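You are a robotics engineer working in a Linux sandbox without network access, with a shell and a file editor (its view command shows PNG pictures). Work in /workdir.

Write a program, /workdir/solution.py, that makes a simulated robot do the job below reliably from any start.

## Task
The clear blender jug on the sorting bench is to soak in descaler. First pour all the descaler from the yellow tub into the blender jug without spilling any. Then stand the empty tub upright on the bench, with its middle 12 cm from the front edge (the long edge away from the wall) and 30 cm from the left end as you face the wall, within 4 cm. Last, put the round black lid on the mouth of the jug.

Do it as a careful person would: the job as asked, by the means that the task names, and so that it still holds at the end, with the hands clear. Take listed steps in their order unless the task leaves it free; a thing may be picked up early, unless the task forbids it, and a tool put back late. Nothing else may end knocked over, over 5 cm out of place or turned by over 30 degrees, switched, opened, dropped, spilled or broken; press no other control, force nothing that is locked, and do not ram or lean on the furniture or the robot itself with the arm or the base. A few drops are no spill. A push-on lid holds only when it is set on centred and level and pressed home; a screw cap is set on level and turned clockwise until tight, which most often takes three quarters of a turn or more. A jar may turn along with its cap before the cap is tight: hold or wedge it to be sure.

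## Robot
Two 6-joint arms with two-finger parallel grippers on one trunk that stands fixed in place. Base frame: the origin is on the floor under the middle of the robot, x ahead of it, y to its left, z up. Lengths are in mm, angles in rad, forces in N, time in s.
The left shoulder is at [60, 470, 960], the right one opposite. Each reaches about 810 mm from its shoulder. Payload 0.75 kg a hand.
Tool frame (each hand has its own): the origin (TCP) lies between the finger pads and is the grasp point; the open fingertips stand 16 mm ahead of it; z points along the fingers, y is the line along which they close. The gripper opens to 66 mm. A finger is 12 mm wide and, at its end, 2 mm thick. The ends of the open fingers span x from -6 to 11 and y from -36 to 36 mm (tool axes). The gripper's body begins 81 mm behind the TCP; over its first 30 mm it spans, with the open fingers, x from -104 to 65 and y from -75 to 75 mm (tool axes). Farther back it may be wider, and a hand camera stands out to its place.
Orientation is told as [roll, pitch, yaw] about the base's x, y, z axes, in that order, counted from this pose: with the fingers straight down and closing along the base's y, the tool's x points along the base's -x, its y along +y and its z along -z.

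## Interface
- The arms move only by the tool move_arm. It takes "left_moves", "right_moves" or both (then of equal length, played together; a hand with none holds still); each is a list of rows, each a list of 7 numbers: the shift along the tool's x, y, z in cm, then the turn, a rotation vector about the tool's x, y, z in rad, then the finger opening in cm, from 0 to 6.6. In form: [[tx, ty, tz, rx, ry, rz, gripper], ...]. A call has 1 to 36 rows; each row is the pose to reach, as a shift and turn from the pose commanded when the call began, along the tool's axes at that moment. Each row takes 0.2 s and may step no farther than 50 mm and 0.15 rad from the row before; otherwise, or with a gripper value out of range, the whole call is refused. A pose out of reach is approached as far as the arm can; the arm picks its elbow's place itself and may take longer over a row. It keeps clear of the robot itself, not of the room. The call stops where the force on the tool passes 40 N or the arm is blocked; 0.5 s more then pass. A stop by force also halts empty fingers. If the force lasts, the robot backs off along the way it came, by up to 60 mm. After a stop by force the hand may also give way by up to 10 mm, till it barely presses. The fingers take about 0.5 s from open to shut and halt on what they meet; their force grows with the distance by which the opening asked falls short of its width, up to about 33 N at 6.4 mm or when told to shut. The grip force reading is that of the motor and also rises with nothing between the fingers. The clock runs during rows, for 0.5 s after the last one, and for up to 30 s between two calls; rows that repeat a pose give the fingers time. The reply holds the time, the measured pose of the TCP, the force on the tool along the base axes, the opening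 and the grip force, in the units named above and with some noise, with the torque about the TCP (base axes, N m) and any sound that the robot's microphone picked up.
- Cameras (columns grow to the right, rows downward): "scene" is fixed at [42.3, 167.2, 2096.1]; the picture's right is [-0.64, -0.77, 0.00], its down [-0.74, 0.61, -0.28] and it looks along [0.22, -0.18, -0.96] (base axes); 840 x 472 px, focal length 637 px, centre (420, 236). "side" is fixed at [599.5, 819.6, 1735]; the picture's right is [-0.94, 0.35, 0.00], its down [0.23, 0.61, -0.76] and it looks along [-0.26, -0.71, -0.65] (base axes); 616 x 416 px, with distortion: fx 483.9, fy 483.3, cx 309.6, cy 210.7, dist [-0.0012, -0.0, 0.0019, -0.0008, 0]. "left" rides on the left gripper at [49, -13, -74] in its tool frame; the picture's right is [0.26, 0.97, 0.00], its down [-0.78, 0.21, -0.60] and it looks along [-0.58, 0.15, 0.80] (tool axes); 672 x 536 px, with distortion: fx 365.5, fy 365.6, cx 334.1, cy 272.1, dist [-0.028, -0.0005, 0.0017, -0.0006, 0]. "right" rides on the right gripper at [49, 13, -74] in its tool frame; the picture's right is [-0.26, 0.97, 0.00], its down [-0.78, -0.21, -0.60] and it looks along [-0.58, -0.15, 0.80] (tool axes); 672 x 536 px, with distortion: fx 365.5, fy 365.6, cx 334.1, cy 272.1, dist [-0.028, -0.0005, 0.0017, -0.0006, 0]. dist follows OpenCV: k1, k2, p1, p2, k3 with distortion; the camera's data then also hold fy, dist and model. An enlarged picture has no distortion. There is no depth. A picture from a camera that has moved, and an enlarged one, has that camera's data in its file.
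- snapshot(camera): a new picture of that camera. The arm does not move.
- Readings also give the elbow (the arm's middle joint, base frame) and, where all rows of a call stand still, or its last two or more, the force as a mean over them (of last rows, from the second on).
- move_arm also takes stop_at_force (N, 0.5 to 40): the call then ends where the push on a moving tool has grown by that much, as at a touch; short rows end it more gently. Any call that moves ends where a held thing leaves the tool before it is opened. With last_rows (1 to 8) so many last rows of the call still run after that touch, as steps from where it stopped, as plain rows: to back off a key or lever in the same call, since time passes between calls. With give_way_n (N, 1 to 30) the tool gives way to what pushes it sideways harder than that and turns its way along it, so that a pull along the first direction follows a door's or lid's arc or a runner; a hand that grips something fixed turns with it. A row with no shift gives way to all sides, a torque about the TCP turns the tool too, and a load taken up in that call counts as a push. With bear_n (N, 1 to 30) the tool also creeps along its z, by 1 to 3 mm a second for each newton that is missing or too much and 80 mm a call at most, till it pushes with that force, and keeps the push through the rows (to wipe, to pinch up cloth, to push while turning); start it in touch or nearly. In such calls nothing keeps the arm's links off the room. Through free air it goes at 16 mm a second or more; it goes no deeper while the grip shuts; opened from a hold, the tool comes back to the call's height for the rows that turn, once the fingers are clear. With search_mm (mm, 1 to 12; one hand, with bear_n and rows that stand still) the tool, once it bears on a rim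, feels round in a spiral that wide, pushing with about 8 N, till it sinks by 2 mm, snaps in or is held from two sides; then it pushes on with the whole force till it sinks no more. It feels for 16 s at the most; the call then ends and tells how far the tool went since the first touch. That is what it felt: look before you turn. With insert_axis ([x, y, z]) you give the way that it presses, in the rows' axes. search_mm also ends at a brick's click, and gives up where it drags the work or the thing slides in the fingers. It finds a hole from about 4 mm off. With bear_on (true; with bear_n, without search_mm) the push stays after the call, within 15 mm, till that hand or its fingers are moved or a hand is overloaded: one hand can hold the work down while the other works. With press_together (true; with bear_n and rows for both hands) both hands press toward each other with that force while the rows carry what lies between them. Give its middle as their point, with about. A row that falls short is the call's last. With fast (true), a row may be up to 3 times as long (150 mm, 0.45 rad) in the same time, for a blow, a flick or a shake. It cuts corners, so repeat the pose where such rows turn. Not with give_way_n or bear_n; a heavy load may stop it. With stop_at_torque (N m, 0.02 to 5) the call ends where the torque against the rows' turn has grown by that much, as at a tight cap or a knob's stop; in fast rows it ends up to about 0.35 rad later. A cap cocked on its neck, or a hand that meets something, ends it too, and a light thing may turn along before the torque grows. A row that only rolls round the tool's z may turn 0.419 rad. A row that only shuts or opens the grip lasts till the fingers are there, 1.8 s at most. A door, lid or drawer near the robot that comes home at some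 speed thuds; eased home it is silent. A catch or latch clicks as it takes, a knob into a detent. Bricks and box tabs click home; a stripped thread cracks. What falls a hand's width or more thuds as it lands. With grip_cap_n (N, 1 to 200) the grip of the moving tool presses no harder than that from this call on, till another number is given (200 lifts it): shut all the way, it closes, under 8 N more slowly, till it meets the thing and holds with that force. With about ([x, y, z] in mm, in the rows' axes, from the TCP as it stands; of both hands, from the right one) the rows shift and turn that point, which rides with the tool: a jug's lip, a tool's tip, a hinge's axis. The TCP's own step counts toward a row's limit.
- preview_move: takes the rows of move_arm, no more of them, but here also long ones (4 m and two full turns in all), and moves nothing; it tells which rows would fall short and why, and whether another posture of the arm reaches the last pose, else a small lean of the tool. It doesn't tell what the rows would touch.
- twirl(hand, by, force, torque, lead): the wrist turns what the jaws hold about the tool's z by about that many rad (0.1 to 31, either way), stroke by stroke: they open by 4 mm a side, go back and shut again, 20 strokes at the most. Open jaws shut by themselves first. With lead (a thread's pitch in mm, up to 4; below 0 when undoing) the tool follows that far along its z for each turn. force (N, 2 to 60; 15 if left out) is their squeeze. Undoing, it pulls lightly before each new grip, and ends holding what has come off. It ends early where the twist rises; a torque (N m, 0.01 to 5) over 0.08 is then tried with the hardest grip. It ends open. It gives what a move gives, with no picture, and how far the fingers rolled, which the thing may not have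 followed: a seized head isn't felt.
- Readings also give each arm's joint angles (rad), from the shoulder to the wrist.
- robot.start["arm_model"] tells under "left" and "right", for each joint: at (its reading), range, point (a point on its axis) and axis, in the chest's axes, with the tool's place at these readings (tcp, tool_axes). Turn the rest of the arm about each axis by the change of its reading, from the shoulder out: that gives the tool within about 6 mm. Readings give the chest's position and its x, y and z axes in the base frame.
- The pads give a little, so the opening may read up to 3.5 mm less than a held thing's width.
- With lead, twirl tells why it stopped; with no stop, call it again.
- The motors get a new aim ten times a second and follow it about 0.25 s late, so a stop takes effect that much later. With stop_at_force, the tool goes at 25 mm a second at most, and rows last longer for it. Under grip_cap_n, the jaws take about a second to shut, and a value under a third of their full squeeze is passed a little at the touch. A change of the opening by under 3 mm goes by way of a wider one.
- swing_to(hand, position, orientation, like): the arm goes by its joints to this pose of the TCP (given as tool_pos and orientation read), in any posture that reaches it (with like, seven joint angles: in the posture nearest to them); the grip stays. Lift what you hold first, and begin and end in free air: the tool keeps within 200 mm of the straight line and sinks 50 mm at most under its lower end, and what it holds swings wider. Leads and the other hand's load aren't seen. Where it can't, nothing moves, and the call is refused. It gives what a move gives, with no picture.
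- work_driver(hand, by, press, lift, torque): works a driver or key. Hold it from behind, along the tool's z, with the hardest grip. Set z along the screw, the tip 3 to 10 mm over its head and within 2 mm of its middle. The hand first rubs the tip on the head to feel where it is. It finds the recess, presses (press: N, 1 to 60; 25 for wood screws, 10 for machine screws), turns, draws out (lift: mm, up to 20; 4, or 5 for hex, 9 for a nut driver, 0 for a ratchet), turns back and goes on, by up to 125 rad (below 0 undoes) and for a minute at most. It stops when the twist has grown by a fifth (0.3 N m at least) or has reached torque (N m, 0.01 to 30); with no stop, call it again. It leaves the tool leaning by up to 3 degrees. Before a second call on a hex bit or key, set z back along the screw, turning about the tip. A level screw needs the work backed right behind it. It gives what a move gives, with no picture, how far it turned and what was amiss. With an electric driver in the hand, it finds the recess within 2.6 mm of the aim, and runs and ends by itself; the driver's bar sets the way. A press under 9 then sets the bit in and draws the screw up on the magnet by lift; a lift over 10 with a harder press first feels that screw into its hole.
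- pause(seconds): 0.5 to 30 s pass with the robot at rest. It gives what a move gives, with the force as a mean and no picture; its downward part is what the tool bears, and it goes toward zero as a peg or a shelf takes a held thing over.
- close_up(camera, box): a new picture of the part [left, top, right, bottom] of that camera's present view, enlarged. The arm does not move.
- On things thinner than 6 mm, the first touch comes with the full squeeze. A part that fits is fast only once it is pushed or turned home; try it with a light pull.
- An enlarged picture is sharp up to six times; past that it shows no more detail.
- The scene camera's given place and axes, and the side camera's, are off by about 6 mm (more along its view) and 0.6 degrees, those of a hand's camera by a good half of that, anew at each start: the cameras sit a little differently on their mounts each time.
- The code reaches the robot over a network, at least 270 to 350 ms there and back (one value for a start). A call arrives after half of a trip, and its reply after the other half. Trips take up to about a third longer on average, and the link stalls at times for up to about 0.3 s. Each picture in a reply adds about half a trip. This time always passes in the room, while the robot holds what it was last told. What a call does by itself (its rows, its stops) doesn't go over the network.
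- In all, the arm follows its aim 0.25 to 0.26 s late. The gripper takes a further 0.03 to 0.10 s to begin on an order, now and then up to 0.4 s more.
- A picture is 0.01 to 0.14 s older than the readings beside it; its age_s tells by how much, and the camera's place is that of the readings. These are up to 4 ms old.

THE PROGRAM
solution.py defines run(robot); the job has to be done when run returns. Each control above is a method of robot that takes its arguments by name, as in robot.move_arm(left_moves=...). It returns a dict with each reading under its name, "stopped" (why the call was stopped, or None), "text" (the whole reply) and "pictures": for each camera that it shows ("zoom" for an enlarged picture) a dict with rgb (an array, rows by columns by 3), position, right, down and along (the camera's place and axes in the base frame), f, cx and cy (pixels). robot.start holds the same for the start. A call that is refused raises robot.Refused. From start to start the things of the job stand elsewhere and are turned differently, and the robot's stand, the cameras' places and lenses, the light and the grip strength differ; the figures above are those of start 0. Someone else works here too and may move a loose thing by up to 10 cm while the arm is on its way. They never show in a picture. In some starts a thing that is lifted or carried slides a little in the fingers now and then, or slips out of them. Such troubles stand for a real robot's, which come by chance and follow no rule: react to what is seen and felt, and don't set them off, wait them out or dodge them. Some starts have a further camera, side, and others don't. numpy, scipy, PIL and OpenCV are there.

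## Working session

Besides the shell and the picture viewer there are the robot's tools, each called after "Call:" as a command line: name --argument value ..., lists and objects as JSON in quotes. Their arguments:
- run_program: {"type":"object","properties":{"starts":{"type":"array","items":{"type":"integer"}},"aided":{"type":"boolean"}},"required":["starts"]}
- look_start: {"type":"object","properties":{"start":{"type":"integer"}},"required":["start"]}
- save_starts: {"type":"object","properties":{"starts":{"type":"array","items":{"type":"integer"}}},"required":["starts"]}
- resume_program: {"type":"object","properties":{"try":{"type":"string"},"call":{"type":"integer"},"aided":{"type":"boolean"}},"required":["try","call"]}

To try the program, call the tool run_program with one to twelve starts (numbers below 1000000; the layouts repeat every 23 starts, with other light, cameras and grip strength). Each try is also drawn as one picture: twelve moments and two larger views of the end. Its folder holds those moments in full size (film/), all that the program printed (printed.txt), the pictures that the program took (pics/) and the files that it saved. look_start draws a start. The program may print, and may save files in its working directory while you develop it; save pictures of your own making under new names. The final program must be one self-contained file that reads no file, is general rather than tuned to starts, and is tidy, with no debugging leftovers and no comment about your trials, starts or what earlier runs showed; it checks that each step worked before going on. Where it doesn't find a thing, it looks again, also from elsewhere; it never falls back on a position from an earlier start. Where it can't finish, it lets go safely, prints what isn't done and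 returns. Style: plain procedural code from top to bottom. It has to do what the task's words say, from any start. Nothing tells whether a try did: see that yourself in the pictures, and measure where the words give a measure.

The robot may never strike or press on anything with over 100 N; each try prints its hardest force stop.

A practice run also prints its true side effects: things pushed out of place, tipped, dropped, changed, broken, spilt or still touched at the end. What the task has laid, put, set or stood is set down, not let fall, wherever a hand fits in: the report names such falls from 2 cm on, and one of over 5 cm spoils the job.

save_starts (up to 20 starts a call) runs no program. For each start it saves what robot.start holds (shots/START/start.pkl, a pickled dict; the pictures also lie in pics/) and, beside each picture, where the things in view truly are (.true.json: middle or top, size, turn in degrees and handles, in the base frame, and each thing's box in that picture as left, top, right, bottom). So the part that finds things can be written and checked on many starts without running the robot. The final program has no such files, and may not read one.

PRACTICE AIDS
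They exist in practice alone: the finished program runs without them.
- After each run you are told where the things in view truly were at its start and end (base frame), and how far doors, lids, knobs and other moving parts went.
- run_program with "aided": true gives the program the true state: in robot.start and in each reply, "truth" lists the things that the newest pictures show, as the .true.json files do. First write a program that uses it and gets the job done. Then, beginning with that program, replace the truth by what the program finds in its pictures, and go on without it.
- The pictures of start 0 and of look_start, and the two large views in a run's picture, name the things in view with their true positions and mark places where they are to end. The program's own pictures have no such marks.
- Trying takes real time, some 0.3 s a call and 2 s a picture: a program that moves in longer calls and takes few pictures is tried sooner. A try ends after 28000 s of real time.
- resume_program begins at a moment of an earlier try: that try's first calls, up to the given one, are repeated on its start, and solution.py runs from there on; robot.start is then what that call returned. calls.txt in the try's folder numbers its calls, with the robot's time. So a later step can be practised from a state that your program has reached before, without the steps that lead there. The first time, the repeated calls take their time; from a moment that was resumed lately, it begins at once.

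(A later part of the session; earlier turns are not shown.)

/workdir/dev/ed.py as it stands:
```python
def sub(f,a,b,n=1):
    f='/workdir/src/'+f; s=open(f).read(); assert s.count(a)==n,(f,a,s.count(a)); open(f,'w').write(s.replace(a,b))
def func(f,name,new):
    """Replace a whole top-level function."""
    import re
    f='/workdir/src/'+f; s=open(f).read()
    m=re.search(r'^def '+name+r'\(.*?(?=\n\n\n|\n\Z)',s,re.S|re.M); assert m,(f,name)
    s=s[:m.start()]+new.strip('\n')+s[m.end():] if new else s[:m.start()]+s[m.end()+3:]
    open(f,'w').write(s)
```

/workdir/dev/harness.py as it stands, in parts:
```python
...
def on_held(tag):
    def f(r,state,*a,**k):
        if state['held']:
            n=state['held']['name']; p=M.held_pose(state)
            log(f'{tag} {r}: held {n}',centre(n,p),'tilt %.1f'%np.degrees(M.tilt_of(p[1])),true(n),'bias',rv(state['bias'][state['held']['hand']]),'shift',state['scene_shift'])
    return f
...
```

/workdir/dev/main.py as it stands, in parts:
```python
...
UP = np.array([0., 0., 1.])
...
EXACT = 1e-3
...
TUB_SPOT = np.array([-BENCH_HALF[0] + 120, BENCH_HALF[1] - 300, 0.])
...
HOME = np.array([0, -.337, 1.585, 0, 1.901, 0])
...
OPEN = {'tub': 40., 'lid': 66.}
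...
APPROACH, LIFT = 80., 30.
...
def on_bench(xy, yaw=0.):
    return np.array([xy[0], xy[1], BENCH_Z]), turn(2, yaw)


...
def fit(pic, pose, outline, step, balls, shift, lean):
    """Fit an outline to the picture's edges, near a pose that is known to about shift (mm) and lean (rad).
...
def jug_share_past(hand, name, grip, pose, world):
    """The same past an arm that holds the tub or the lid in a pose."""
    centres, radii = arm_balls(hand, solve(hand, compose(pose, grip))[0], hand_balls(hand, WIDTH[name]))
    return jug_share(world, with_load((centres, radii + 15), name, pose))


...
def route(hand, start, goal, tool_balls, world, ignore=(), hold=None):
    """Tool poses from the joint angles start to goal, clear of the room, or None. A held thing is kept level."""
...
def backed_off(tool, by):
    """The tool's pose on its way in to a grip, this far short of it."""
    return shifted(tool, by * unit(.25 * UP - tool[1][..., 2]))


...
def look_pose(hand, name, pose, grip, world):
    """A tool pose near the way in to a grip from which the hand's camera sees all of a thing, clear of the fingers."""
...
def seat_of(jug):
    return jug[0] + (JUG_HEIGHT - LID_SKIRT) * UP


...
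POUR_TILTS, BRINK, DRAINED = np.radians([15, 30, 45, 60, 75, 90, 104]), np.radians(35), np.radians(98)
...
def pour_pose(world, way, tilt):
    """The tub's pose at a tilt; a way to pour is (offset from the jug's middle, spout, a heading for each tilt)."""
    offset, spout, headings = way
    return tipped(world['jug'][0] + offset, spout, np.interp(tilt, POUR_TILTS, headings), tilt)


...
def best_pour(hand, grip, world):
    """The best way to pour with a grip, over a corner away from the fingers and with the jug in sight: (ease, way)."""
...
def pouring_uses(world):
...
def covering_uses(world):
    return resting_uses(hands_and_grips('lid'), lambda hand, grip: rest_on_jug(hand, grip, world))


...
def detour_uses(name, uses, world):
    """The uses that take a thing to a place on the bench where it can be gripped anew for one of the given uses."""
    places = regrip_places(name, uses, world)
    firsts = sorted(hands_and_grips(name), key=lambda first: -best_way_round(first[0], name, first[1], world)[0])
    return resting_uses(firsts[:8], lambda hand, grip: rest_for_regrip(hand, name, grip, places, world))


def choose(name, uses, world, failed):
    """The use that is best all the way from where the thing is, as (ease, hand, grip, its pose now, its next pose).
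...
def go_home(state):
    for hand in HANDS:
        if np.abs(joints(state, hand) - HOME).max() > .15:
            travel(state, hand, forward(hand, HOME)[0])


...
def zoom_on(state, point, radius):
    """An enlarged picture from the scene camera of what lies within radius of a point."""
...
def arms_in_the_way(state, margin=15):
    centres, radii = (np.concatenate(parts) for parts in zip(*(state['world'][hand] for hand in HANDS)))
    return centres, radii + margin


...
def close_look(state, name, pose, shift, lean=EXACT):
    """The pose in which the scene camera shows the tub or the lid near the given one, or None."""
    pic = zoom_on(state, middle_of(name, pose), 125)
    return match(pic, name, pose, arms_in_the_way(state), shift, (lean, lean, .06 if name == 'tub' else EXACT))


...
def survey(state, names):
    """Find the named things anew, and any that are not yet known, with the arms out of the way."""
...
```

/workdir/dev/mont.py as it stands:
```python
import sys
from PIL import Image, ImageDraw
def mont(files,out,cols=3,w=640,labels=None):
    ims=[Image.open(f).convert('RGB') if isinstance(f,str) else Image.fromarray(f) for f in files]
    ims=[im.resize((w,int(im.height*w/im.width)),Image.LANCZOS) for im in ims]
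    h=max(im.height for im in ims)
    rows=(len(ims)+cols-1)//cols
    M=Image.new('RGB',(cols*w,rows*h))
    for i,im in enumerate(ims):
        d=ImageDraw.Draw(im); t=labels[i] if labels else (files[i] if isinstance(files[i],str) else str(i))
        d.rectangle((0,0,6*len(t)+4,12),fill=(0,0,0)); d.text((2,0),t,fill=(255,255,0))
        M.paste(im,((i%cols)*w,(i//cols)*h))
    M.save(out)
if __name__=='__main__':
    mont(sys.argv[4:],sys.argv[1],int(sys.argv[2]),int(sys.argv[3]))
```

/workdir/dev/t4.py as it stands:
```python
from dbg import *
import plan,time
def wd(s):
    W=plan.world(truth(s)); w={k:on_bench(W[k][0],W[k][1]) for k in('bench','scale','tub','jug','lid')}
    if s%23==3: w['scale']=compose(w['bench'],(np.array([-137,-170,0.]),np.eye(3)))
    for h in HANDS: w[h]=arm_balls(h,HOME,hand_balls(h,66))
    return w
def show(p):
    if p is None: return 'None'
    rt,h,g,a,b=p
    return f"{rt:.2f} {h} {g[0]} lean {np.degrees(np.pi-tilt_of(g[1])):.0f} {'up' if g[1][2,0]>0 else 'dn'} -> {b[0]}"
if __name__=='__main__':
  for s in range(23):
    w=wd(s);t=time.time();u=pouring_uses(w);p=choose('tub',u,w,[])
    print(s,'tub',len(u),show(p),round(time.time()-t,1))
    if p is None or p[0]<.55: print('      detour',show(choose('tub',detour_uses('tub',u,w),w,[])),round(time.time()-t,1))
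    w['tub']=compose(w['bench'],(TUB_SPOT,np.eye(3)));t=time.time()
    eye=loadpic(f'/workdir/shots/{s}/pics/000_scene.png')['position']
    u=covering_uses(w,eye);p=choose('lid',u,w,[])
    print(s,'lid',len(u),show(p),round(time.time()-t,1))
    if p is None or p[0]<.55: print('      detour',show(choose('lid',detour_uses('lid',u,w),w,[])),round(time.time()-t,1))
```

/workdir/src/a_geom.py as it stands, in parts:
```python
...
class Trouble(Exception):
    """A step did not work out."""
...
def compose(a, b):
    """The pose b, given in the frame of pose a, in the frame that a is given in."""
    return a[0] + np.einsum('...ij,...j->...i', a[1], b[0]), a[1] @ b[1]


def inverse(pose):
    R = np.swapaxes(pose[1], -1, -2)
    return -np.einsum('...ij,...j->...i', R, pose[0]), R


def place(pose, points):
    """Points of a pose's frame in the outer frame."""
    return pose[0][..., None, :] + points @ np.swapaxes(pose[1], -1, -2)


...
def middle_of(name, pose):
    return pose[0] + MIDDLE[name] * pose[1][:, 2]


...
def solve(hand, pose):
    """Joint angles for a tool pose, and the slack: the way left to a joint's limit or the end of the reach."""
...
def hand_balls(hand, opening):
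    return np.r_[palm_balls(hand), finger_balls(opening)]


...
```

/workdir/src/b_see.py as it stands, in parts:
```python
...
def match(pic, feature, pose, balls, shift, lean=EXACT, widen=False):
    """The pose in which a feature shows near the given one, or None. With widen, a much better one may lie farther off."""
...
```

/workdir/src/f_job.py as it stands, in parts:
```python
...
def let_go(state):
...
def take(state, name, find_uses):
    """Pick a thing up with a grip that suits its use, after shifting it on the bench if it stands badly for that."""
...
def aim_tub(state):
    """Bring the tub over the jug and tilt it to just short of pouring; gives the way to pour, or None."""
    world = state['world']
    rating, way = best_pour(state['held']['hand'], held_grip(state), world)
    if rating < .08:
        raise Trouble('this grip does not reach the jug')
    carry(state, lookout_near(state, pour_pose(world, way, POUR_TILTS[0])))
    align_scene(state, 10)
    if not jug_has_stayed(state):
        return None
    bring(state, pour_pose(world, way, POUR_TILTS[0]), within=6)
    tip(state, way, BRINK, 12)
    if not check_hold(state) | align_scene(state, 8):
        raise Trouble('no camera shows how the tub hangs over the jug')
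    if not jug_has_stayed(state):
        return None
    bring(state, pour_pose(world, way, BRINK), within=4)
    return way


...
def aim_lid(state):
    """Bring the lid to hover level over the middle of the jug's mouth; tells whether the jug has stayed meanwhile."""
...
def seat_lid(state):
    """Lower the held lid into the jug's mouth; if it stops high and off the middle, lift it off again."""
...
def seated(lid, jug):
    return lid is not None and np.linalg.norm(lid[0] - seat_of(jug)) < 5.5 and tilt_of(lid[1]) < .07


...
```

```bash
cd /workdir; ls runs/018_start4 | tr '\n' ' ' | cut -c1-1800; echo; for r in 018_start4 018_start5 018_start8 018_start3 018_start2; do ls runs/$r/fit*lid.jpg | tail -1; ls runs/$r/fit*cone.jpg | head -1; done
```

```text
calls.txt film film.png fit000_fingers.jpg fit000_fingers.pkl fit002_tub.jpg fit002_tub.pkl fit003_cone.jpg fit003_cone.pkl fit003_rim.jpg fit003_rim.pkl fit004_lid.jpg fit004_lid.pkl fit007_tub.jpg fit007_tub.pkl fit008_tub.jpg fit008_tub.pkl fit012_tub.jpg fit012_tub.pkl fit014_tub.jpg fit014_tub.pkl fit016_tub.jpg fit016_tub.pkl fit019_tub.jpg fit019_tub.pkl fit023_tub.jpg fit023_tub.pkl fit024_tub.jpg fit024_tub.pkl fit028_tub.jpg fit028_tub.pkl fit029_tub.jpg fit029_tub.pkl fit030_cone.jpg fit030_cone.pkl fit030_rim.jpg fit030_rim.pkl fit032_cone.jpg fit032_cone.pkl fit032_rim.jpg fit032_rim.pkl fit036_tub.jpg fit036_tub.pkl fit037_tub.jpg fit037_tub.pkl fit038_cone.jpg fit038_cone.pkl fit038_rim.jpg fit038_rim.pkl fit041_tub.jpg fit041_tub.pkl fit042_tub.jpg fit042_tub.pkl fit047_tub.jpg fit047_tub.pkl fit048_tub.jpg fit048_tub.pkl fit053_tub.jpg fit053_tub.pkl fit058_tub.jpg fit058_tub.pkl fit059_tub.jpg fit059_tub.pkl fit081_tub.jpg fit081_tub.pkl fit083_cone.jpg fit083_cone.pkl fit083_rim.jpg fit083_rim.pkl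 fit084_lid.jpg fit084_lid.pkl fit087_lid.jpg fit087_lid.pkl fit088_lid.jpg fit088_lid.pkl fit093_lid.jpg fit093_lid.pkl fit095_lid.jpg fit095_lid.pkl fit097_lid.jpg fit097_lid.pkl fit100_lid.jpg fit100_lid.pkl fit103_lid.jpg fit103_lid.pkl fit104_lid.jpg fit104_lid.pkl fit108_lid.jpg fit108_lid.pkl fit109_cone.jpg fit109_cone.pkl fit109_rim.jpg fit109_rim.pkl fit112_lid.jpg fit112_lid.pkl fit113_lid.jpg fit113_lid.pkl fit122_lid.jpg fit122_lid.pkl fit126_lid.jpg fit126_lid.pkl fit147_lid.jpg fit147_lid.pkl fit149_tub.jpg fit149_tub.pkl liq054.jpg log.txt pics printed.txt solution.py 

runs/018_start4/fit147_lid.jpg
runs/018_start4/fit003_cone.jpg
runs/018_start5/fit142_lid.jpg
runs/018_start5/fit003_cone.jpg
runs/018_start8/fit138_lid.jpg
runs/018_start8/fit003_cone.jpg
runs/018_start3/fit233_lid.jpg
runs/018_start3/fit003_cone.jpg
runs/018_start2/fit198_lid.jpg
runs/018_start2/fit003_cone.jpg
```

```bash
cd /workdir; python3 dev/mont.py out/m1.png 4 420 runs/018_start4/fit147_lid.jpg runs/018_start5/fit142_lid.jpg runs/018_start8/fit138_lid.jpg runs/018_start3/fit233_lid.jpg runs/018_start4/fit003_cone.jpg runs/018_start5/fit003_cone.jpg runs/018_start8/fit003_cone.jpg runs/018_start3/fit003_cone.jpg
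```

```text
(no output)
```

View /workdir/out/m1.png

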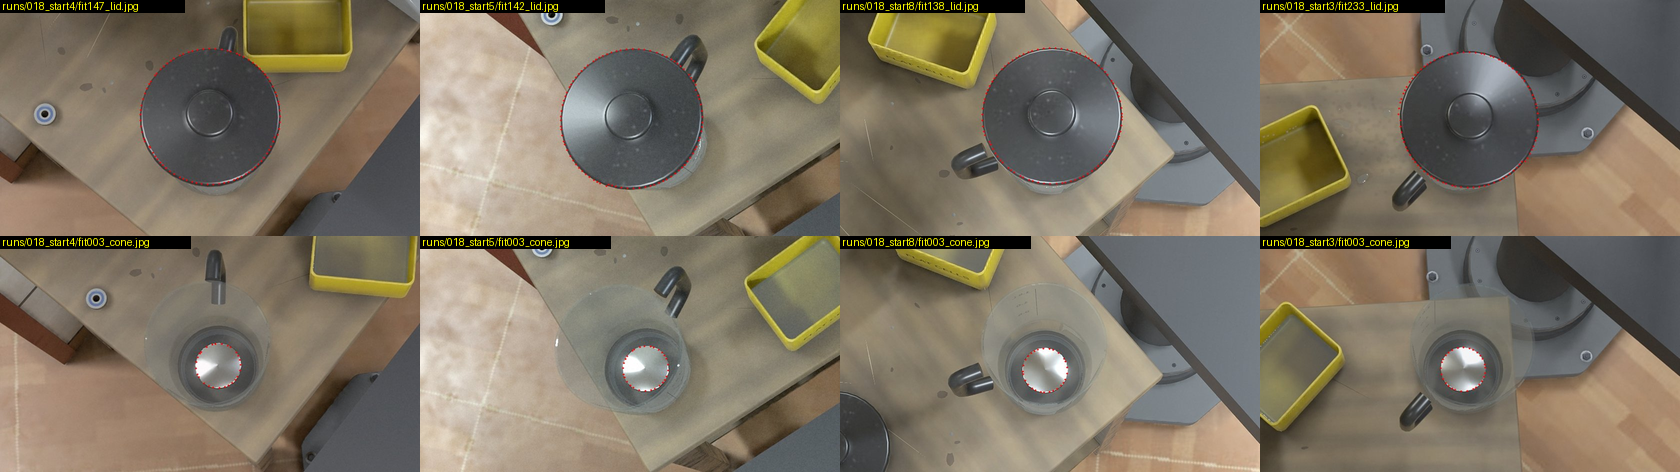

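```bash
cd /workdir; cat > dev/t21.py <<'E'
# does the cone's outline fit a covered jug?
import sys,pickle,glob,cv2; sys.path.insert(0,'dev')
from main import *
for f in sorted(glob.glob('runs/01[2-8]*/fit*_lid.pkl')):
    pic,pose,balls,shift,lean,r,t=pickle.load(open(f,'rb')); pic['rgb']=cv2.imdecode(pic['rgb'],1)
    if 'dist' not in pic and abs(r[0][0][2]-1053)<2 and balls[0][:,0].max()<400 and r[1]>.5:
        print(f[5:],'lid %.2f'%r[1],'cone %.2f'%fit(pic,on_bench(r[0][0]),cone_outline,steel_step,balls,(3,3,EXACT),EXACT)[1])
E
python3 dev/t21.py; grep -h ' cone scene' runs/018*/log.txt | awk '{print $6}' | tr '\n' ' '
```

```text
017_start1/fit143_lid.pkl lid 0.68 cone 0.02
018_start3/fit233_lid.pkl lid 0.85 cone 0.03
018_start4/fit147_lid.pkl lid 0.77 cone 0.02
018_start5/fit142_lid.pkl lid 0.77 cone 0.05
018_start8/fit138_lid.pkl lid 0.67 cone 0.03
1.00 1.00 1.00 1.00 0.98 1.00 1.00 1.00 1.00 0.98 1.00 0.92 0.96 0.03 1.00 0.93 0.95 0.87 1.00 1.00 1.00 0.90 1.00 1.00 1.00 1.00 0.22 0.30 0.23 0.25 0.25 0.28 0.17 0.25 0.24 0.21 0.17 0.93 0.26 0.26 0.27 0.23 1.00 1.00 0.93 0.84 0.86 
```

```bash
cd /workdir/dev; cat > /tmp/e.py <<'E'
from ed import *
func('f_job.py','lid_on_jug','''
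def lid_on_jug(state):
    """With the hands clear, look at the jug: the pose of the lid if it lies on top and hides the cone, or None."""
    go_home(state)
    jug = state['world']['jug']
    if match(zoom_on(state, jug[0] + 130 * UP, 140), 'cone', jug, arms_in_the_way(state), (10, 10, EXACT)):
        return None
    return close_look(state, 'lid', (seat_of(jug), np.eye(3)), (10, 10, EXACT), .06)
''')
func('f_job.py','cover_jug','''
def cover_jug(state):
    world = state['world']
    lid = lid_on_jug(state)
    if lid is None:
        survey(state, ('jug', 'lid'))
    world['lid'] = lid or world['lid']
    if seated(lid, world['jug']):
        return
    take(state, 'lid', covering_uses)
    if not any(aim_lid(state) and seat_lid(state) for _ in range(4)):
        raise Trouble('the lid does not go into the mouth of the jug')
    let_go(state)
    if not seated(lid_on_jug(state), world['jug']):
        raise Trouble('the lid does not sit in the mouth of the jug')
''')
E
PYTHONPATH=. python3 /tmp/e.py; sed -i "s/state\['scene_shift'\]/state['world']['eye']-state['scene']['position']/" harness.py
sed -i "s/    return w$/    w['eye']=np.array(loadpic(f'\/workdir\/shots\/{s}\/pics\/000_scene.png')['position'])\n    return w/; s/covering_uses(w,eye)/covering_uses(w)/" t4.py
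cat > t15.py <<'E'
from t4 import *
import pickle
def look(name,p,w):
    _,h,g,pose,_=p; lp=look_pose(h,name,pose,g,w); q,sl=solve(h,lp); mid=place(inverse(lp),middle_of(name,pose)[None])[0]
    wi=backed_off(compose(pose,g),APPROACH)
    r1=route(h,HOME,q,hand_balls(h,OPEN[name]),w); r2=route(h,q,solve(h,wi)[0],hand_balls(h,OPEN[name]),w)
    return 'look %.2f'%sl+('' if r1 and r2 else ' NO ROUTE')
for s in map(int,sys.argv[1:]):
    w=wd(s)
    for name in ('tub','lid'):
        t=time.time(); u=pouring_uses(w) if name=='tub' else covering_uses(w); p=choose(name,u,w,[]); ex=''
        if p and name=='tub':
            r,way=best_pour(p[1],p[2],w); ex='pour %.2f off %.0f share %.2f'%(r,np.linalg.norm(way[0]),jug_share_past(p[1],'tub',p[2],pour_pose(w,way,BRINK),w))
        print(s,name,len(u),show(p)[:60].split('->')[0],ex,p and look(name,p,w),'%.0fs'%(time.time()-t),flush=True)
        if p is None or p[0]<.55:
            d=choose(name,detour_uses(name,u,w),w,[]); print('      detour',show(d),d and look(name,d,w),'TAKEN' if d and (p is None or d[0]>p[0]+.2) else '','%.0fs'%(time.time()-t))
        w['tub']=compose(w['bench'],(TUB_SPOT,np.eye(3)))
E
cd ..; python3 dev/build.py; cd dev; (python3 t15.py 0 1 2 3 4 5 6 7 8 9 10 11 > /tmp/p1.txt 2>&1 &) ; python3 t15.py 12 13 14 15 16 17 18 19 20 21 22 > /tmp/p2.txt 2>&1; sleep 5; cat /tmp/p1.txt /tmp/p2.txt
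```

```text
0 tub 46 1.00 left [ 2.  48.6 68. ] lean 49 dn  pour 1.00 off 0 share 1.00 look 0.32 13s
0 lid 25 0.81 left [-6.4 -0.  45.8] lean 60 dn   look 0.16 3s
1 tub 66 0.45 right [ 8.  48.6 68. ] lean 55 up  pour 0.36 off 20 share 0.35 look 0.17 17s
      detour 0.66 right [63.6  0.  68. ] lean 0 dn -> [ 320. -120.  890.] look 0.46 TAKEN 24s
1 lid 31 0.69 right [-6.4 -0.  45.8] lean 60 dn   look 0.17 4s
2 tub 40 0.39 right [ 8.  48.6 68. ] lean 55 up  pour 0.37 off 20 share 0.62 look 0.40 12s
      detour 0.62 right [63.6  0.  68. ] lean 0 dn -> [ 490. -210.  890.] look 0.51 TAKEN 17s
2 lid 26 0.87 right [-5.6 -0.  46.5] lean 55 dn   look 0.65 7s
3 tub 50 0.40 right [ 63.6 -16.   68. ] lean 49 dn  pour 0.30 off 20 share 1.00 look 0.21 8s
      detour None None  9s
3 lid 29 0.85 left [-5.6 -0.  46.5] lean 55 dn   look 0.62 5s
4 tub 46 0.95 left [63.6  0.  68. ] lean 35 dn  pour 0.95 off 0 share 0.45 look 0.34 15s
4 lid 29 0.65 right [-6.4 -0.  45.8] lean 60 dn   look 0.28 7s
5 tub 60 0.55 right [ 63.6 -16.   68. ] lean 49 up  pour 0.48 off 0 share 0.44 look 0.38 16s
5 lid 33 0.77 right [-4.8 -0.  47.2] lean 50 dn   look 0.38 8s
6 tub 56 None  None 11s
      detour 0.57 right [ 0.  48.6 68. ] lean 0 dn -> [ 370. -110.  890.] look 0.21 TAKEN 40s
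6 lid 30 0.60 right [-6.4 -0.  45.8] lean 60 dn   look 0.63 13s
7 tub 60 0.18 right [ 0.  48.6 68. ] lean 35 dn  pour 0.19 off 20 share 0.55 look 0.68 14s
      detour 0.85 right [ 0.  48.6 68. ] lean 0 dn -> [ 450. -210.  890.] look 0.28 TAKEN 19s
7 lid 31 0.92 right [-3.9 -0.  47.7] lean 45 dn   look 0.42 6s
8 tub 64 0.78 left [-8.  48.6 68. ] lean 55 up  pour 0.93 off 0 share 1.00 look 0.26 21s
8 lid 34 0.89 right [-4.8 -0.  47.2] lean 50 dn   look 0.72 5s
9 tub 60 0.56 right [63.6 16.  68. ] lean 49 dn  pour 0.54 off 0 share 0.46 look 0.11 15s
9 lid 32 0.92 right [-6.4 -0.  45.8] lean 60 dn   look 0.15 5s
10 tub 66 0.58 right [ 63.6 -16.   68. ] lean 49 dn  pour 0.56 off 0 share 0.60 look 0.52 18s
10 lid 33 0.98 right [-5.6 -0.  46.5] lean 55 dn   look 0.72 9s
12 tub 66 0.63 right [63.6 16.  68. ] lean 49 dn  pour 0.56 off 0 share 0.54 look 0.24 15s
12 lid 35 1.00 right [-5.6 -0.  46.5] lean 55 dn   look 0.74 4s
13 tub 60 0.62 right [ 63.6 -16.   68. ] lean 49 dn  pour 0.56 off 0 share 1.00 look 0.57 10s
13 lid 31 0.95 right [-5.6 -0.  46.5] lean 55 dn   look 0.63 5s
14 tub 46 0.69 left [ 0.  48.6 68. ] lean 35 dn  pour 0.95 off 0 share 1.00 look 0.40 13s
14 lid 28 1.00 left [-4.8 -0.  47.2] lean 50 dn   look 0.64 6s
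15 tub 50 0.79 left [ 2.  48.6 68. ] lean 49 up  pour 0.87 off 0 share 1.00 look 0.47 27s
15 lid 29 0.76 right [-6.4 -0.  45.8] lean 60 dn   look 0.18 6s
16 tub 30 None  None 3s
      detour 0.77 right [63.6  0.  68. ] lean 0 dn -> [ 360. -120.  890.] look 0.17 TAKEN 14s
16 lid 21 0.55 right [-6.4 -0.  45.8] lean 60 dn   look 0.51 7s
17 tub 56 0.25 right [63.6  0.  68. ] lean 42 up  pour 0.25 off 20 share 1.00 look 0.75 13s
      detour 0.85 right [ 0.  48.6 68. ] lean 15 dn -> [ 360. -120.  890.] look 0.54 TAKEN 24s
17 lid 30 0.90 right [-6.4 -0.  45.8] lean 60 dn   look 0.20 9s
18 tub 44 0.48 left [63.6  0.  68. ] lean 15 dn  pour 0.68 off 0 share 0.59 look 0.13 13s
      detour 0.95 right [63.6  0.  68. ] lean 15 dn -> [360. -60. 890.] look 0.25 TAKEN 18s
18 lid 24 0.31 right [-7.2 -0.  44.9] lean 65 dn   look 0.23 16s
      detour 0.28 right [-6.4 -0.  45.8] lean 60 dn -> [600.  60. 890.] look 0.45  22s
19 tub 56 0.61 right [ 8.  48.6 68. ] lean 55 up  pour 0.58 off 0 share 0.32 look 0.42 16s
19 lid 30 0.83 right [-4.8 -0.  47.2] lean 50 dn   look 0.65 7s
20 tub 62 0.40 right [63.6 16.  68. ] lean 49 dn  pour 0.56 off 0 share 1.00 look 0.75 17s
      detour 0.85 right [ 0.  48.6 68. ] lean 0 dn -> [ 320. -160.  890.] look 0.48 TAKEN 24s
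20 lid 32 0.96 right [-6.4 -0.  45.8] lean 60 dn   look 0.27 6s
21 tub 50 0.25 right [ 63.6 -16.   68. ] lean 49 up  pour 0.24 off 20 share 0.62 look 0.51 13s
      detour 0.67 right [ 0.  48.6 68. ] lean 15 dn -> [ 370. -120.  890.] look 0.23 TAKEN 17s
21 lid 30 0.67 right [-6.4 -0.  45.8] lean 60 dn   look 0.44 6s
22 tub 50 0.24 right [ 63.6 -16.   68. ] lean 49 up  pour 0.18 off 20 share 0.62 look 0.52 27s
      detour 0.95 right [ 0.  48.6 68. ] lean 15 dn -> [ 320. -110.  890.] look 0.23 TAKEN 35s
22 lid 30 0.89 left [-6.4 -0.  45.8] lean 60 dn   look 0.20 7s
```

Call:
run_program --starts '[7]' --aided true

```text
start 7: the program ran to its end; ended at 431 s after 184 calls; force stops 0; side effects: none; picture: runs/021_start7/film.png
truly, at the start (base frame, mm): flat cell tub middle [453.0, -203.0, 900.0], turned 87.0 degrees; blender jug middle [397.0, -4.0, 963.0], turned -48.0 degrees; sorting bench top [530.0, -270.0, 860.0], turned -90.0 degrees; blender lid middle [631.0, -189.0, 879.0], turned 52.0 degrees; scrap scale tare button middle [332.0, -500.0, 924.0], slid to -0.0 (shut 0.0, open 2.0); scrap scale middle [436.0, -440.0, 990.0], turned -90.0 degrees; breaker board test switch middle [696.0, -355.0, 1235.0], turned to 44.0 degrees (shut 0.0, open 44.0); breaker board motors switch middle [696.0, -305.0, 1235.0], turned to 44.0 degrees (shut 0.0, open 44.0)
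truly, at the end (base frame, mm): flat cell tub middle [409.0, -194.0, 900.0], turned 141.0 degrees; blender jug middle [397.0, -4.0, 963.0], turned -48.0 degrees; sorting bench top [530.0, -270.0, 860.0], turned -90.0 degrees; blender lid middle [380.0, 15.0, 1072.0], turned 142.0 degrees; scrap scale tare button middle [332.0, -500.0, 924.0], slid to -0.0 (shut 0.0, open 2.0); scrap scale middle [436.0, -440.0, 990.0], turned -90.0 degrees; breaker board test switch middle [696.0, -355.0, 1235.0], turned to 44.0 degrees (shut 0.0, open 44.0); breaker board motors switch middle [696.0, -305.0, 1235.0], turned to 44.0 degrees (shut 0.0, open 44.0)
truly, parts that move: scrap scale tare button slides from 0 (shut) to 2 (open) mm: -0 at the start, -0 to -0 on the way, -0 at the end; breaker board test switch turns from 0 (shut) to 44 (open) degrees: 44 at the start, 44 to 44 on the way, 44 at the end; breaker board motors switch turns from 0 (shut) to 44 (open) degrees: 44 at the start, 44 to 44 on the way, 44 at the end; breaker board main switch turns from 0 (shut) to 44 (open) degrees: 44 at the start, 44 to 44 on the way, 44 at the end; breaker board desk switch turns from 0 (shut) to 44 (open) degrees: 44 at the start, 44 to 44 on the way, 44 at the end; breaker board video switch turns from 0 (shut) to 44 (open) degrees: 44 at the start, 44 to 44 on the way, 44 at the end
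real 1238 s, calls 184
```

```bash
cd /workdir; grep -v '^   #' runs/021_start7/log.txt | cut -c1-175 | grep -v '^ fit.*hand'
```

```text
== pour_descaler #0
== go_home #0
 fit #2 tub scene q 0.62 n 182 d [-2.2  4.4  0. ] [ 0.  -0.  -0.4] at [ 457.5 -191.7  900. ] tilt 0.0 TRUE [ 453. -203.  900.] yaw 87.0 tilt 0
 fit #3 cone scene q 1.00 n 55 d [-4.9  3.1  0. ] [ 0. -0.  0.] at [385.1  25.1 963. ] tilt 0.0 TRUE [380.3  14.6 963. ] yaw -48.0 tilt 0
 fit #3 rim scene q 0.92 n 103 d [-1.  -0.7  0. ] [-0.  0.  0.] at [384.1  24.4 963. ] tilt 0.0 TRUE [380.3  14.6 963. ] yaw -48.0 tilt 0
 fit #4 lid scene q 0.89 n 170 d [ 1.5 -0.3  0. ] [0. 0. 0.] at [ 635.5 -178.3  879.5] tilt 0.0 TRUE [ 631. -189.  879.] yaw 52.0 tilt 0
survey tub [ 457.6 -191.7  860. ] yaw 88 TRUE [ 453. -203.  900.] yaw 87.0 tilt 0
survey bench [ 536. -256.  860.] yaw 0 
survey jug [384.1  24.4 860. ] yaw -51 TRUE [380.3  14.6 963. ] yaw -48.0 tilt 0
survey lid [ 635.5 -178.3  860. ] yaw 0 TRUE [ 631. -189.  879.] yaw 52.0 tilt 0
survey scale [ 440. -430.  860.] yaw 0 
choose tub 52 None
choose tub 8 (0.71, 'right', array([ 0. , 48.6, 68. ]), 'lean 0', 'dn', array([ 456., -196.,  890.]))
== pick_up #4
== travel #4
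 fit #7 tub scene q 0.92 n 92 d [ 1.2 -2.8  0. ] [ 0.  -0.  -0.4] at [ 458.8 -194.5  900. ] tilt 0.0 TRUE [ 453. -203.  900.] yaw 87.0 tilt 0
sight tub [ 454.1 -204.2  899.7] TRUE [ 453. -203.  900.] yaw 87.0 tilt 0 bias [-0.2 -0.   1.9]
== travel #8
sight tub [ 452.8 -204.1  899.2] TRUE [ 453. -203.  900.] yaw 87.0 tilt 0 bias [-0.2  0.   1.8]
sight tub [ 452.8 -203.8  899. ] TRUE [ 453. -203.  900.] yaw 87.0 tilt 0 bias [-0.1  0.   1.8]
sight tub [ 453.  -204.   899.3] TRUE [ 453. -203.  900.] yaw 87.0 tilt 0 bias [-0.1  0.   1.7]
check_hold True: held tub [ 452.2 -203.9  899.5] tilt 0.0 TRUE [ 452. -203.  900.] yaw 87.0 tilt 0 bias [-0.1  0.   1.7] shift [-4.7 -9.7  0. ]
check_hold True: held tub [ 452.7 -203.3  922.8] tilt 1.4 TRUE [ 453. -202.  924.] yaw 87.0 tilt 1 bias [-0.1  0.   1.7] shift [-4.7 -9.7  0. ]
 fit #22 tub scene q 0.99 n 87 d [ 1.  -0.4 -0.2] [-0.1 -1.4 -0.4] at [ 453.7 -203.7  922.6] tilt 1.1 TRUE [ 453. -202.  924.] yaw 87.0 tilt 1
align_scene True: held tub [ 452.7 -203.3  922.8] tilt 1.4 TRUE [ 453. -202.  924.] yaw 87.0 tilt 1 bias [-0.1  0.   1.7] shift [-5.7 -9.3  0. ]
== put_down #22
== carry #22
check_hold True: held tub [ 449.6 -203.9  929.2] tilt 0.5 TRUE [ 450. -203.  930.] yaw 129.0 tilt 0 bias [-0.1  0.   1.7] shift [-5.7 -9.3  0. ]
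 fit #26 tub scene q 0.91 n 106 d [ 0.  -0.8 -0.2] [ 0.3  0.  -0.7] at [ 449.6 -204.7  929. ] tilt 0.8 TRUE [ 450. -203.  930.] yaw 129.0 tilt 0
align_scene True: held tub [ 449.6 -203.9  929.2] tilt 0.5 TRUE [ 450. -203.  930.] yaw 129.0 tilt 0 bias [-0.1  0.   1.7] shift [-5.7 -8.5  0. ]
== lower #28
lowered True: held tub [ 452.1 -204.2  899.5] tilt 0.8 TRUE [ 452. -203.  900.] yaw 129.0 tilt 0 bias [-0.1  0.   1.7] shift [-5.7 -8.5  0. ]
== let_go #39
== go_home #43
== travel #43
 fit #47 tub scene q 0.76 n 174 d [-0.3  2.1 -0. ] [-0.   0.   0.9] at [ 452.4 -203.   900. ] tilt 0.0 TRUE [ 452. -203.  900.] yaw 129.0 tilt 0
 fit #48 cone scene q 1.00 n 55 d [-4.8  3.   0. ] [ 0. -0.  0.] at [379.5  16.5 963. ] tilt 0.0 TRUE [380.3  14.6 963. ] yaw -48.0 tilt 0
 fit #48 rim scene q 0.90 n 104 d [-1.  -0.7  0. ] [0. 0. 0.] at [378.5  15.9 963. ] tilt 0.0 TRUE [380.3  14.6 963. ] yaw -48.0 tilt 0
 fit #49 lid scene q 0.90 n 175 d [ 1.3 -0.3  0. ] [ 0. -0.  0.] at [ 629.7 -186.8  879.5] tilt 0.0 TRUE [ 631. -189.  879.] yaw 52.0 tilt 0
survey tub [ 452.4 -203.   860. ] yaw 129 TRUE [ 452. -203.  900.] yaw 129.0 tilt 0
survey bench [ 530.3 -264.5  860. ] yaw 0 
survey jug [378.5  15.9 860. ] yaw -51 TRUE [380.3  14.6 963. ] yaw -48.0 tilt 0
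survey lid [ 629.7 -186.8  860. ] yaw 0 TRUE [ 631. -189.  879.] yaw 52.0 tilt 0
survey scale [ 434.3 -438.5  860. ] yaw 0 
choose tub 60 (0.61, 'right', array([-8. , 48.6, 68. ]), 'lean 55', 'up', array([ 472.7,  -26.3, 1128.7]))
== pick_up #49
== travel #49
sight tub [ 453.5 -203.6  900.2] TRUE [ 452. -203.  900.] yaw 129.0 tilt 0 bias [0.5 0.3 2.5]
== travel #52
sight tub [ 453.9 -205.5  899.7] TRUE [ 452. -203.  900.] yaw 129.0 tilt 0 bias [0.6 0.3 2.4]
sight tub [ 453.7 -206.1  899.5] TRUE [ 452. -203.  900.] yaw 129.0 tilt 0 bias [0.7 0.5 2.4]
sight tub [ 453.3 -205.4  899.8] TRUE [ 452. -203.  900.] yaw 129.0 tilt 0 bias [0.6 0.5 2.4]
check_hold True: held tub [ 453.4 -205.4  899.7] tilt 0.1 TRUE [ 452. -203.  900.] yaw 129.0 tilt 0 bias [0.6 0.5 2.4] shift [-5.7 -8.5  0. ]
check_hold True: held tub [ 453.8 -206.8  929.4] tilt 0.7 TRUE [ 452. -204.  931.] yaw 129.0 tilt 1 bias [0.6 0.5 2.4] shift [-5.7 -8.5  0. ]
 fit #67 tub scene q 0.90 n 106 d [-2.6  4.3 -0.3] [-0.5 -0.2  0.1] at [ 451.2 -202.5  929.1] tilt 1.2 TRUE [ 452. -204.  931.] yaw 129.0 tilt 1
align_scene True: held tub [ 453.8 -206.8  929.4] tilt 0.7 TRUE [ 452. -204.  931.] yaw 129.0 tilt 1 bias [0.6 0.5 2.4] shift [ -3.1 -12.8   0. ]
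== aim_tub #67
pour rating 0.69
== carry #67
check_hold True: held tub [ 470.9  -27.5 1172.4] tilt 15.8 TRUE [ 468.  -26. 1175.] yaw -164.0 tilt 16 bias [0.6 0.5 2.4] shift [ -3.1 -12.8   0. ]
 fit #72 tub scene q 0.91 n 103 d [-3.8 -3.7  0. ] [-1.2 -0.5 -0.5] at [ 467.1  -31.2 1172.5] tilt 16.9 TRUE [ 468.  -26. 1174.] yaw -164.0 tilt 16
align_scene True: held tub [ 470.9  -27.5 1172.4] tilt 15.8 TRUE [ 468.  -26. 1174.] yaw -164.0 tilt 16 bias [0.6 0.5 2.4] shift [ 0.7 -9.1  0. ]
== jug_has_stayed #72
 fit #73 cone scene q 1.00 n 56 d [1.  0.6 0. ] [-0. -0.  0.] at [385.9  15.8 963. ] tilt 0.0 TRUE [380.3  14.6 963. ] yaw -48.0 tilt 0
 fit #73 rim scene q 0.79 n 60 d [-1.3 -0.1 -0. ] [0. 0. 0.] at [384.6  15.7 963. ] tilt 0.0 TRUE [380.3  14.6 963. ] yaw -48.0 tilt 0
== tip #74
check_hold True: held tub [ 459.6  -13.  1172.6] tilt 35.0 TRUE [ 455.  -11. 1175.] yaw -160.0 tilt 35 bias [0.6 0.5 2.4] shift [ 0.7 -9.1  0. ]
 fit #77 tub scene q 0.95 n 101 d [-3.   0.6  0.2] [ 0.3  0.6 -0.5] at [ 456.6  -12.4 1172.8] tilt 34.4 TRUE [ 454.  -11. 1175.] yaw -160.0 tilt 35
align_scene True: held tub [ 459.6  -13.  1172.6] tilt 35.0 TRUE [ 454.  -11. 1175.] yaw -160.0 tilt 35 bias [0.6 0.5 2.4] shift [ 3.7 -9.7  0. ]
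== jug_has_stayed #77
 fit #78 cone scene q 1.00 n 53 d [1.3 0.2 0. ] [ 0. -0.  0.] at [388.8  15.3 963. ] tilt 0.0 TRUE [380.3  14.6 963. ] yaw -48.0 tilt 0
== empty_tub #80
== tip #80
check_hold True: held tub [ 405.9    7.5 1180.8] tilt 104.4 TRUE [ 401.   12. 1180.] yaw -136.0 tilt 104 bias [0.6 0.5 2.4] shift [ 3.7 -9.7  0. ]
 fit #86 tub scene q 0.96 n 132 d [ 1.4  2.8 -1.2] [ 2.3 -2.8  0.5] at [ 407.3   10.3 1179.6] tilt 103.8 TRUE [ 401.   12. 1180.] yaw -136.0 tilt 104
align_scene True: held tub [ 405.9    7.5 1180.8] tilt 104.4 TRUE [ 401.   12. 1180.] yaw -136.0 tilt 104 bias [0.6 0.5 2.4] shift [  2.3 -12.5   0. ]
== tip #87
check_hold True: held tub [ 472.3  -27.3 1180.8] tilt 15.1 TRUE [ 469.  -26. 1183.] yaw -164.0 tilt 15 bias [0.6 0.5 2.4] shift [  2.3 -12.5   0. ]
liquid False
== stand_tub #91
== put_down #91
== carry #91
check_hold True: held tub [ 410.  -199.7  932.9] tilt 0.5 TRUE [ 407. -196.  935.] yaw 140.0 tilt 1 bias [0.6 0.5 2.4] shift [  2.3 -12.5   0. ]
 fit #96 tub scene q 0.86 n 119 d [4.2 0.7 0.2] [-1.   0.5  0.2] at [ 414.2 -199.   933. ] tilt 0.8 TRUE [ 407. -196.  935.] yaw 139.0 tilt 1
align_scene True: held tub [ 410.  -199.7  932.9] tilt 0.5 TRUE [ 407. -196.  935.] yaw 139.0 tilt 1 bias [0.6 0.5 2.4] shift [ -1.9 -13.2   0. ]
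== lower #97
lowered True: held tub [ 411.5 -196.8  898.1] tilt 1.4 TRUE [ 408. -194.  900.] yaw 141.0 tilt 0 bias [0.6 0.5 2.4] shift [ -1.9 -13.2   0. ]
== let_go #110
== go_home #114
== travel #114
 fit #119 tub scene q 0.68 n 187 d [ 0.2  1.8 -0. ] [-0.   0.   0.1] at [ 412.8 -197.3  900. ] tilt 0.0 TRUE [ 409. -194.  900.] yaw 141.0 tilt 0
survey tub [ 412.8 -197.3  860. ] yaw 140 TRUE [ 409. -194.  900.] yaw 141.0 tilt 0
survey bench [ 534.1 -269.2  860. ] yaw 0 
survey jug [383.2  11.8 860. ] yaw -51 TRUE [380.3  14.6 963. ] yaw -48.0 tilt 0
survey lid [ 633.5 -191.5  860. ] yaw 0 TRUE [ 631. -189.  879.] yaw 52.0 tilt 0
survey scale [ 438.1 -443.2  860. ] yaw 0 
== cover_jug #119
== go_home #119
 fit #120 cone scene q 0.91 n 57 d [ 0.3 -0.7  0. ] [-0. -0.  0.] at [383.5  11.1 963. ] tilt 0.0 TRUE [380.3  14.6 963. ] yaw -48.0 tilt 0
== go_home #120
 fit #122 cone scene q 0.89 n 55 d [-4.6 -1.7  0. ] [-0. -0.  0.] at [383.5  11.1 963. ] tilt 0.0 TRUE [380.3  14.6 963. ] yaw -48.0 tilt 0
 fit #122 rim scene q 0.85 n 102 d [-1.3  0.1  0. ] [0. 0. 0.] at [382.2  11.2 963. ] tilt 0.0 TRUE [380.3  14.6 963. ] yaw -48.0 tilt 0
 fit #123 lid scene q 0.89 n 171 d [ 1.2 -4.2  0. ] [ 0. -0.  0.] at [ 633.3 -191.4  879.5] tilt 0.0 TRUE [ 631. -189.  879.] yaw 52.0 tilt 0
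survey tub [ 412.8 -197.3  860. ] yaw 140 TRUE [ 409. -194.  900.] yaw 141.0 tilt 0
survey bench [ 534.1 -269.2  860. ] yaw 0 
survey jug [382.2  11.2 860. ] yaw -51 TRUE [380.3  14.6 963. ] yaw -48.0 tilt 0
survey lid [ 633.3 -191.4  860. ] yaw 0 TRUE [ 631. -189.  879.] yaw 52.0 tilt 0
survey scale [ 438.1 -443.2  860. ] yaw 0 
choose lid 30 (0.9, 'right', array([-3.9, -0. , 47.7]), 'lean 45', 'dn', array([ 382.2,   11.2, 1083. ]))
== pick_up #123
== travel #123
 fit #126 lid scene q 0.94 n 120 d [ 0.1 -0.2 -0. ] [0. 0. 0.] at [ 633.4 -191.6  879.5] tilt 0.0 TRUE [ 631. -189.  879.] yaw 52.0 tilt 0
sight lid [ 632.7 -188.1  876. ] TRUE [ 631. -189.  879.] yaw 52.0 tilt 0 bias [-0.7 -0.1  0.4]
== travel #127
sight lid [ 632.3 -190.3  876.9] TRUE [ 631. -189.  879.] yaw 52.0 tilt 0 bias [-1.4 -0.   1.1]
sight lid [ 632.1 -190.8  877.1] TRUE [ 631. -189.  879.] yaw 52.0 tilt 0 bias [-1.4 -0.4  1.1]
sight lid [ 631.5 -190.6  877.5] TRUE [ 631. -189.  879.] yaw 52.0 tilt 0 bias [-1.2 -0.5  1. ]
check_hold True: held lid [ 633.4 -191.   877.3] tilt 0.3 TRUE [ 632. -189.  879.] yaw 53.0 tilt 0 bias [-1.2 -0.5  1. ] shift [-2.6 -9.7  0. ]
check_hold True: held lid [ 633.8 -190.9  907.3] tilt 0.7 TRUE [ 632. -189.  910.] yaw 53.0 tilt 0 bias [-1.2 -0.5  1. ] shift [-2.6 -9.7  0. ]
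 fit #143 lid scene q 0.96 n 56 d [ 0.8  2.2 -0.4] [ 0.4 -0.1 -0. ] at [ 634.6 -188.7  906.9] tilt 0.8 TRUE [ 632. -189.  910.] yaw 53.0 tilt 0
align_scene True: held lid [ 633.8 -190.9  907.3] tilt 0.7 TRUE [ 632. -189.  910.] yaw 53.0 tilt 0 bias [-1.2 -0.5  1. ] shift [ -3.4 -11.9   0. ]
== aim_lid #143
== carry #143
check_hold True: held lid [ 337.2  -68.7 1106.6] tilt 0.5 TRUE [ 336.  -68. 1108.] yaw 142.0 tilt 1 bias [-1.2 -0.5  1. ] shift [ -3.4 -11.9   0. ]
== jug_has_stayed #147
 fit #148 cone scene q 0.93 n 54 d [ 1.3 -0.1  0. ] [-0. -0.  0.] at [382.   12.4 963. ] tilt 0.0 TRUE [380.3  14.6 963. ] yaw -48.0 tilt 0
 fit #148 rim scene q 0.98 n 53 d [-1.7 -0.8  0. ] [0. 0. 0.] at [380.3  11.5 963. ] tilt 0.0 TRUE [380.3  14.6 963. ] yaw -48.0 tilt 0
check_hold True: held lid [ 380.9   12.3 1105.3] tilt 0.5 TRUE [ 380.   14. 1106.] yaw 142.0 tilt 1 bias [-1.2 -0.5  1. ] shift [ -3.4 -11.9   0. ]
== jug_has_stayed #151
 fit #152 cone scene q 0.00 n 0 d [0. 0. 0.] [0. 0. 0.] at [380.3  11.5 963. ] tilt 0.0 TRUE [380.3  14.6 963. ] yaw -48.0 tilt 0
 fit #154 cone scene q 0.43 n 20 d [ 2.5 11.9  0. ] [ 0.  0. -0.] at [ 465.1 -214.1  963. ] tilt 0.0 TRUE [380.3  14.6 963. ] yaw -48.0 tilt 0
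 fit #154 rim scene q 0.10 n 76 d [2.1 0.8 0. ] [ 0. -0. -0.] at [ 464.7 -225.1  963. ] tilt 0.0 TRUE [380.3  14.6 963. ] yaw -48.0 tilt 0
 fit #155 cone scene q 0.13 n 54 d [3.6 3.1 0. ] [ 0. -0.  0.] at [ 354.2 -550.9  963. ] tilt 0.0 TRUE [380.3  14.6 963. ] yaw -48.0 tilt 0
 fit #155 rim scene q 0.05 n 83 d [-2.1  0.3  0. ] [0. 0. 0.] at [ 348.5 -553.6  963. ] tilt 0.0 TRUE [380.3  14.6 963. ] yaw -48.0 tilt 0
 fit #156 lid scene q 0.86 n 108 d [-1.8 -1.   0.5] [-0.7 -0.7  0. ] at [ 379.2   11.2 1105.7] tilt 1.4 TRUE [ 380.   14. 1105.] yaw 142.0 tilt 1
align_scene True: held lid [ 380.9   12.3 1105.3] tilt 0.5 TRUE [ 380.   14. 1105.] yaw 142.0 tilt 1 bias [-1.2 -0.5  1. ] shift [ -1.6 -10.9   0. ]
 fit #159 lid scene q 0.84 n 112 d [ 0.1 -0.6  0.4] [-0.7 -0.8 -0.1] at [ 381.7   11.6 1098.4] tilt 0.8 TRUE [ 380.   14. 1100.] yaw 142.0 tilt 1
align_scene True: held lid [ 381.6   12.2 1098. ] tilt 0.3 TRUE [ 380.   14. 1100.] yaw 142.0 tilt 1 bias [-1.2 -0.5  1. ] shift [ -1.7 -10.4   0. ]
 fit #163 lid scene q 0.88 n 113 d [-0.1  0.3  0.5] [-0.7 -0.8 -0. ] at [ 382.4   12.9 1093.4] tilt 1.3 TRUE [ 381.   14. 1094.] yaw 142.0 tilt 1
align_scene True: held lid [ 382.5   12.7 1093. ] tilt 0.2 TRUE [ 381.   14. 1094.] yaw 142.0 tilt 1 bias [-1.2 -0.5  1. ] shift [ -1.6 -10.6   0. ]
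== seat_lid #163
== lower #163
lowered True: held lid [ 381.7   14.2 1071.1] tilt 0.8 TRUE [ 381.   15. 1072.] yaw 142.0 tilt 0 bias [-1.2 -0.5  1. ] shift [ -1.6 -10.6   0. ]
== let_go #175
== go_home #178
== travel #178
 fit #181 cone scene q 0.07 n 54 d [-7.4  2.9 -0. ] [ 0.  0. -0.] at [374.7  15.8 963. ] tilt 0.0 TRUE [380.3  14.6 963. ] yaw -48.0 tilt 0
 fit #182 lid scene q 0.86 n 166 d [-0.   1.3 -0. ] [-0.6 -1.2  0. ] at [ 382.1   14.2 1072.5] tilt 1.3 TRUE [ 380.   15. 1072.] yaw 142.0 tilt 0
== stand_tub #182
== go_home #182
 fit #184 tub scene q 0.69 n 186 d [-0.1  2.  -0. ] [-0.   0.   3.9] at [ 413.  -194.8  900. ] tilt 0.0 TRUE [ 409. -194.  900.] yaw 141.0 tilt 0
survey tub [ 413.  -194.8  860. ] yaw 140 TRUE [ 409. -194.  900.] yaw 141.0 tilt 0
survey bench [ 534.4 -266.6  860. ] yaw 0 
survey jug [382.1  12.9 860. ] yaw -51 TRUE [380.3  14.6 963. ] yaw -48.0 tilt 0
survey lid [ 381.6   14.5 1051.6] yaw 80 TRUE [ 380.   15. 1072.] yaw 142.0 tilt 0
survey scale [ 438.4 -440.6  860. ] yaw 0 
```

View /workdir/runs/021_start7/film.png

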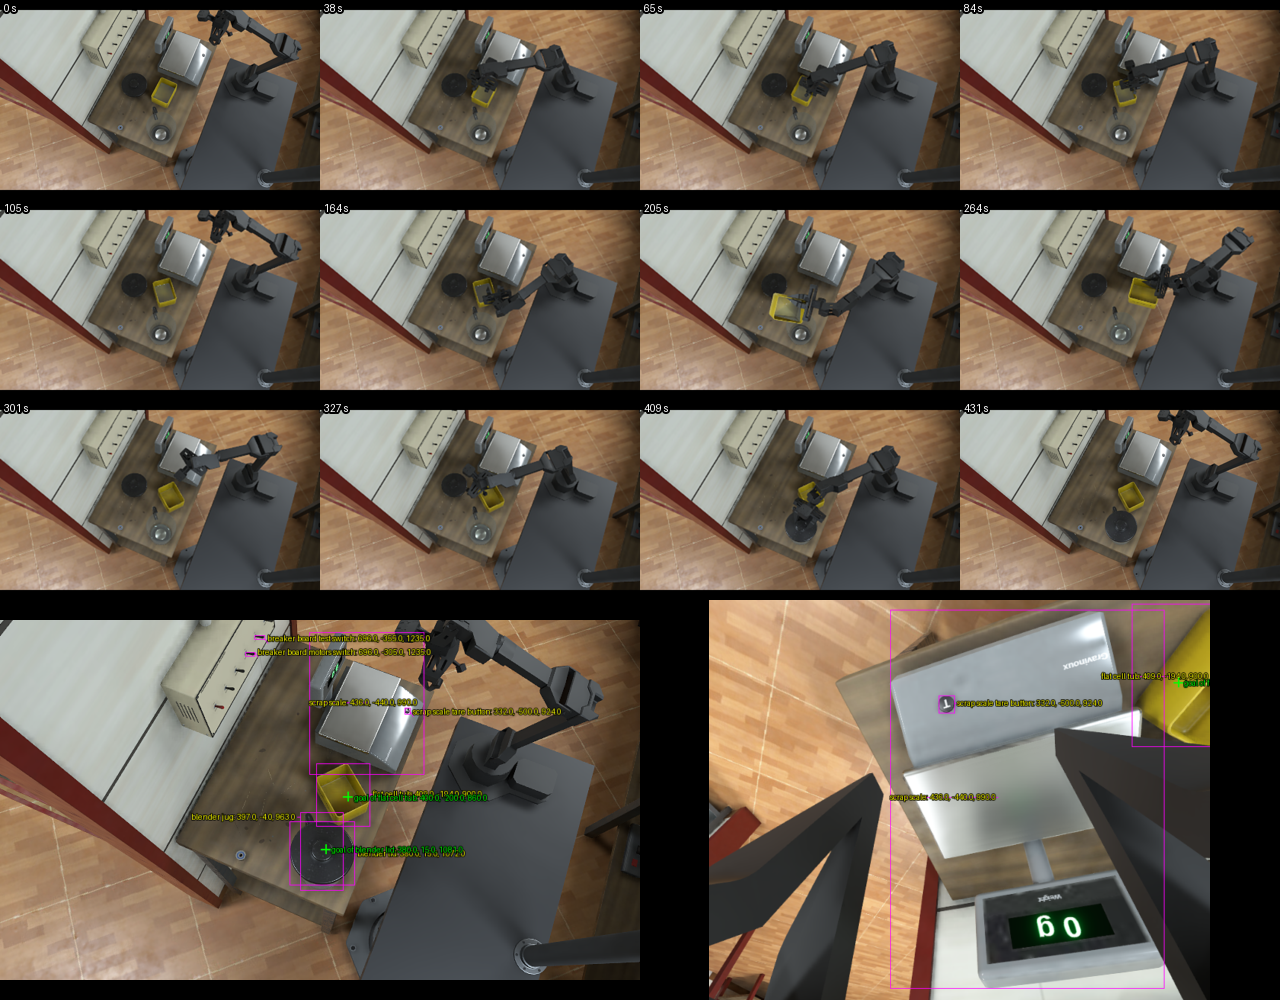

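```bash
cd /workdir; python3 dev/mont.py out/m1.png 2 840 runs/021_start7/fit002_tub.jpg runs/021_start7/fit119_tub.jpg
```

```text
(no output)
```

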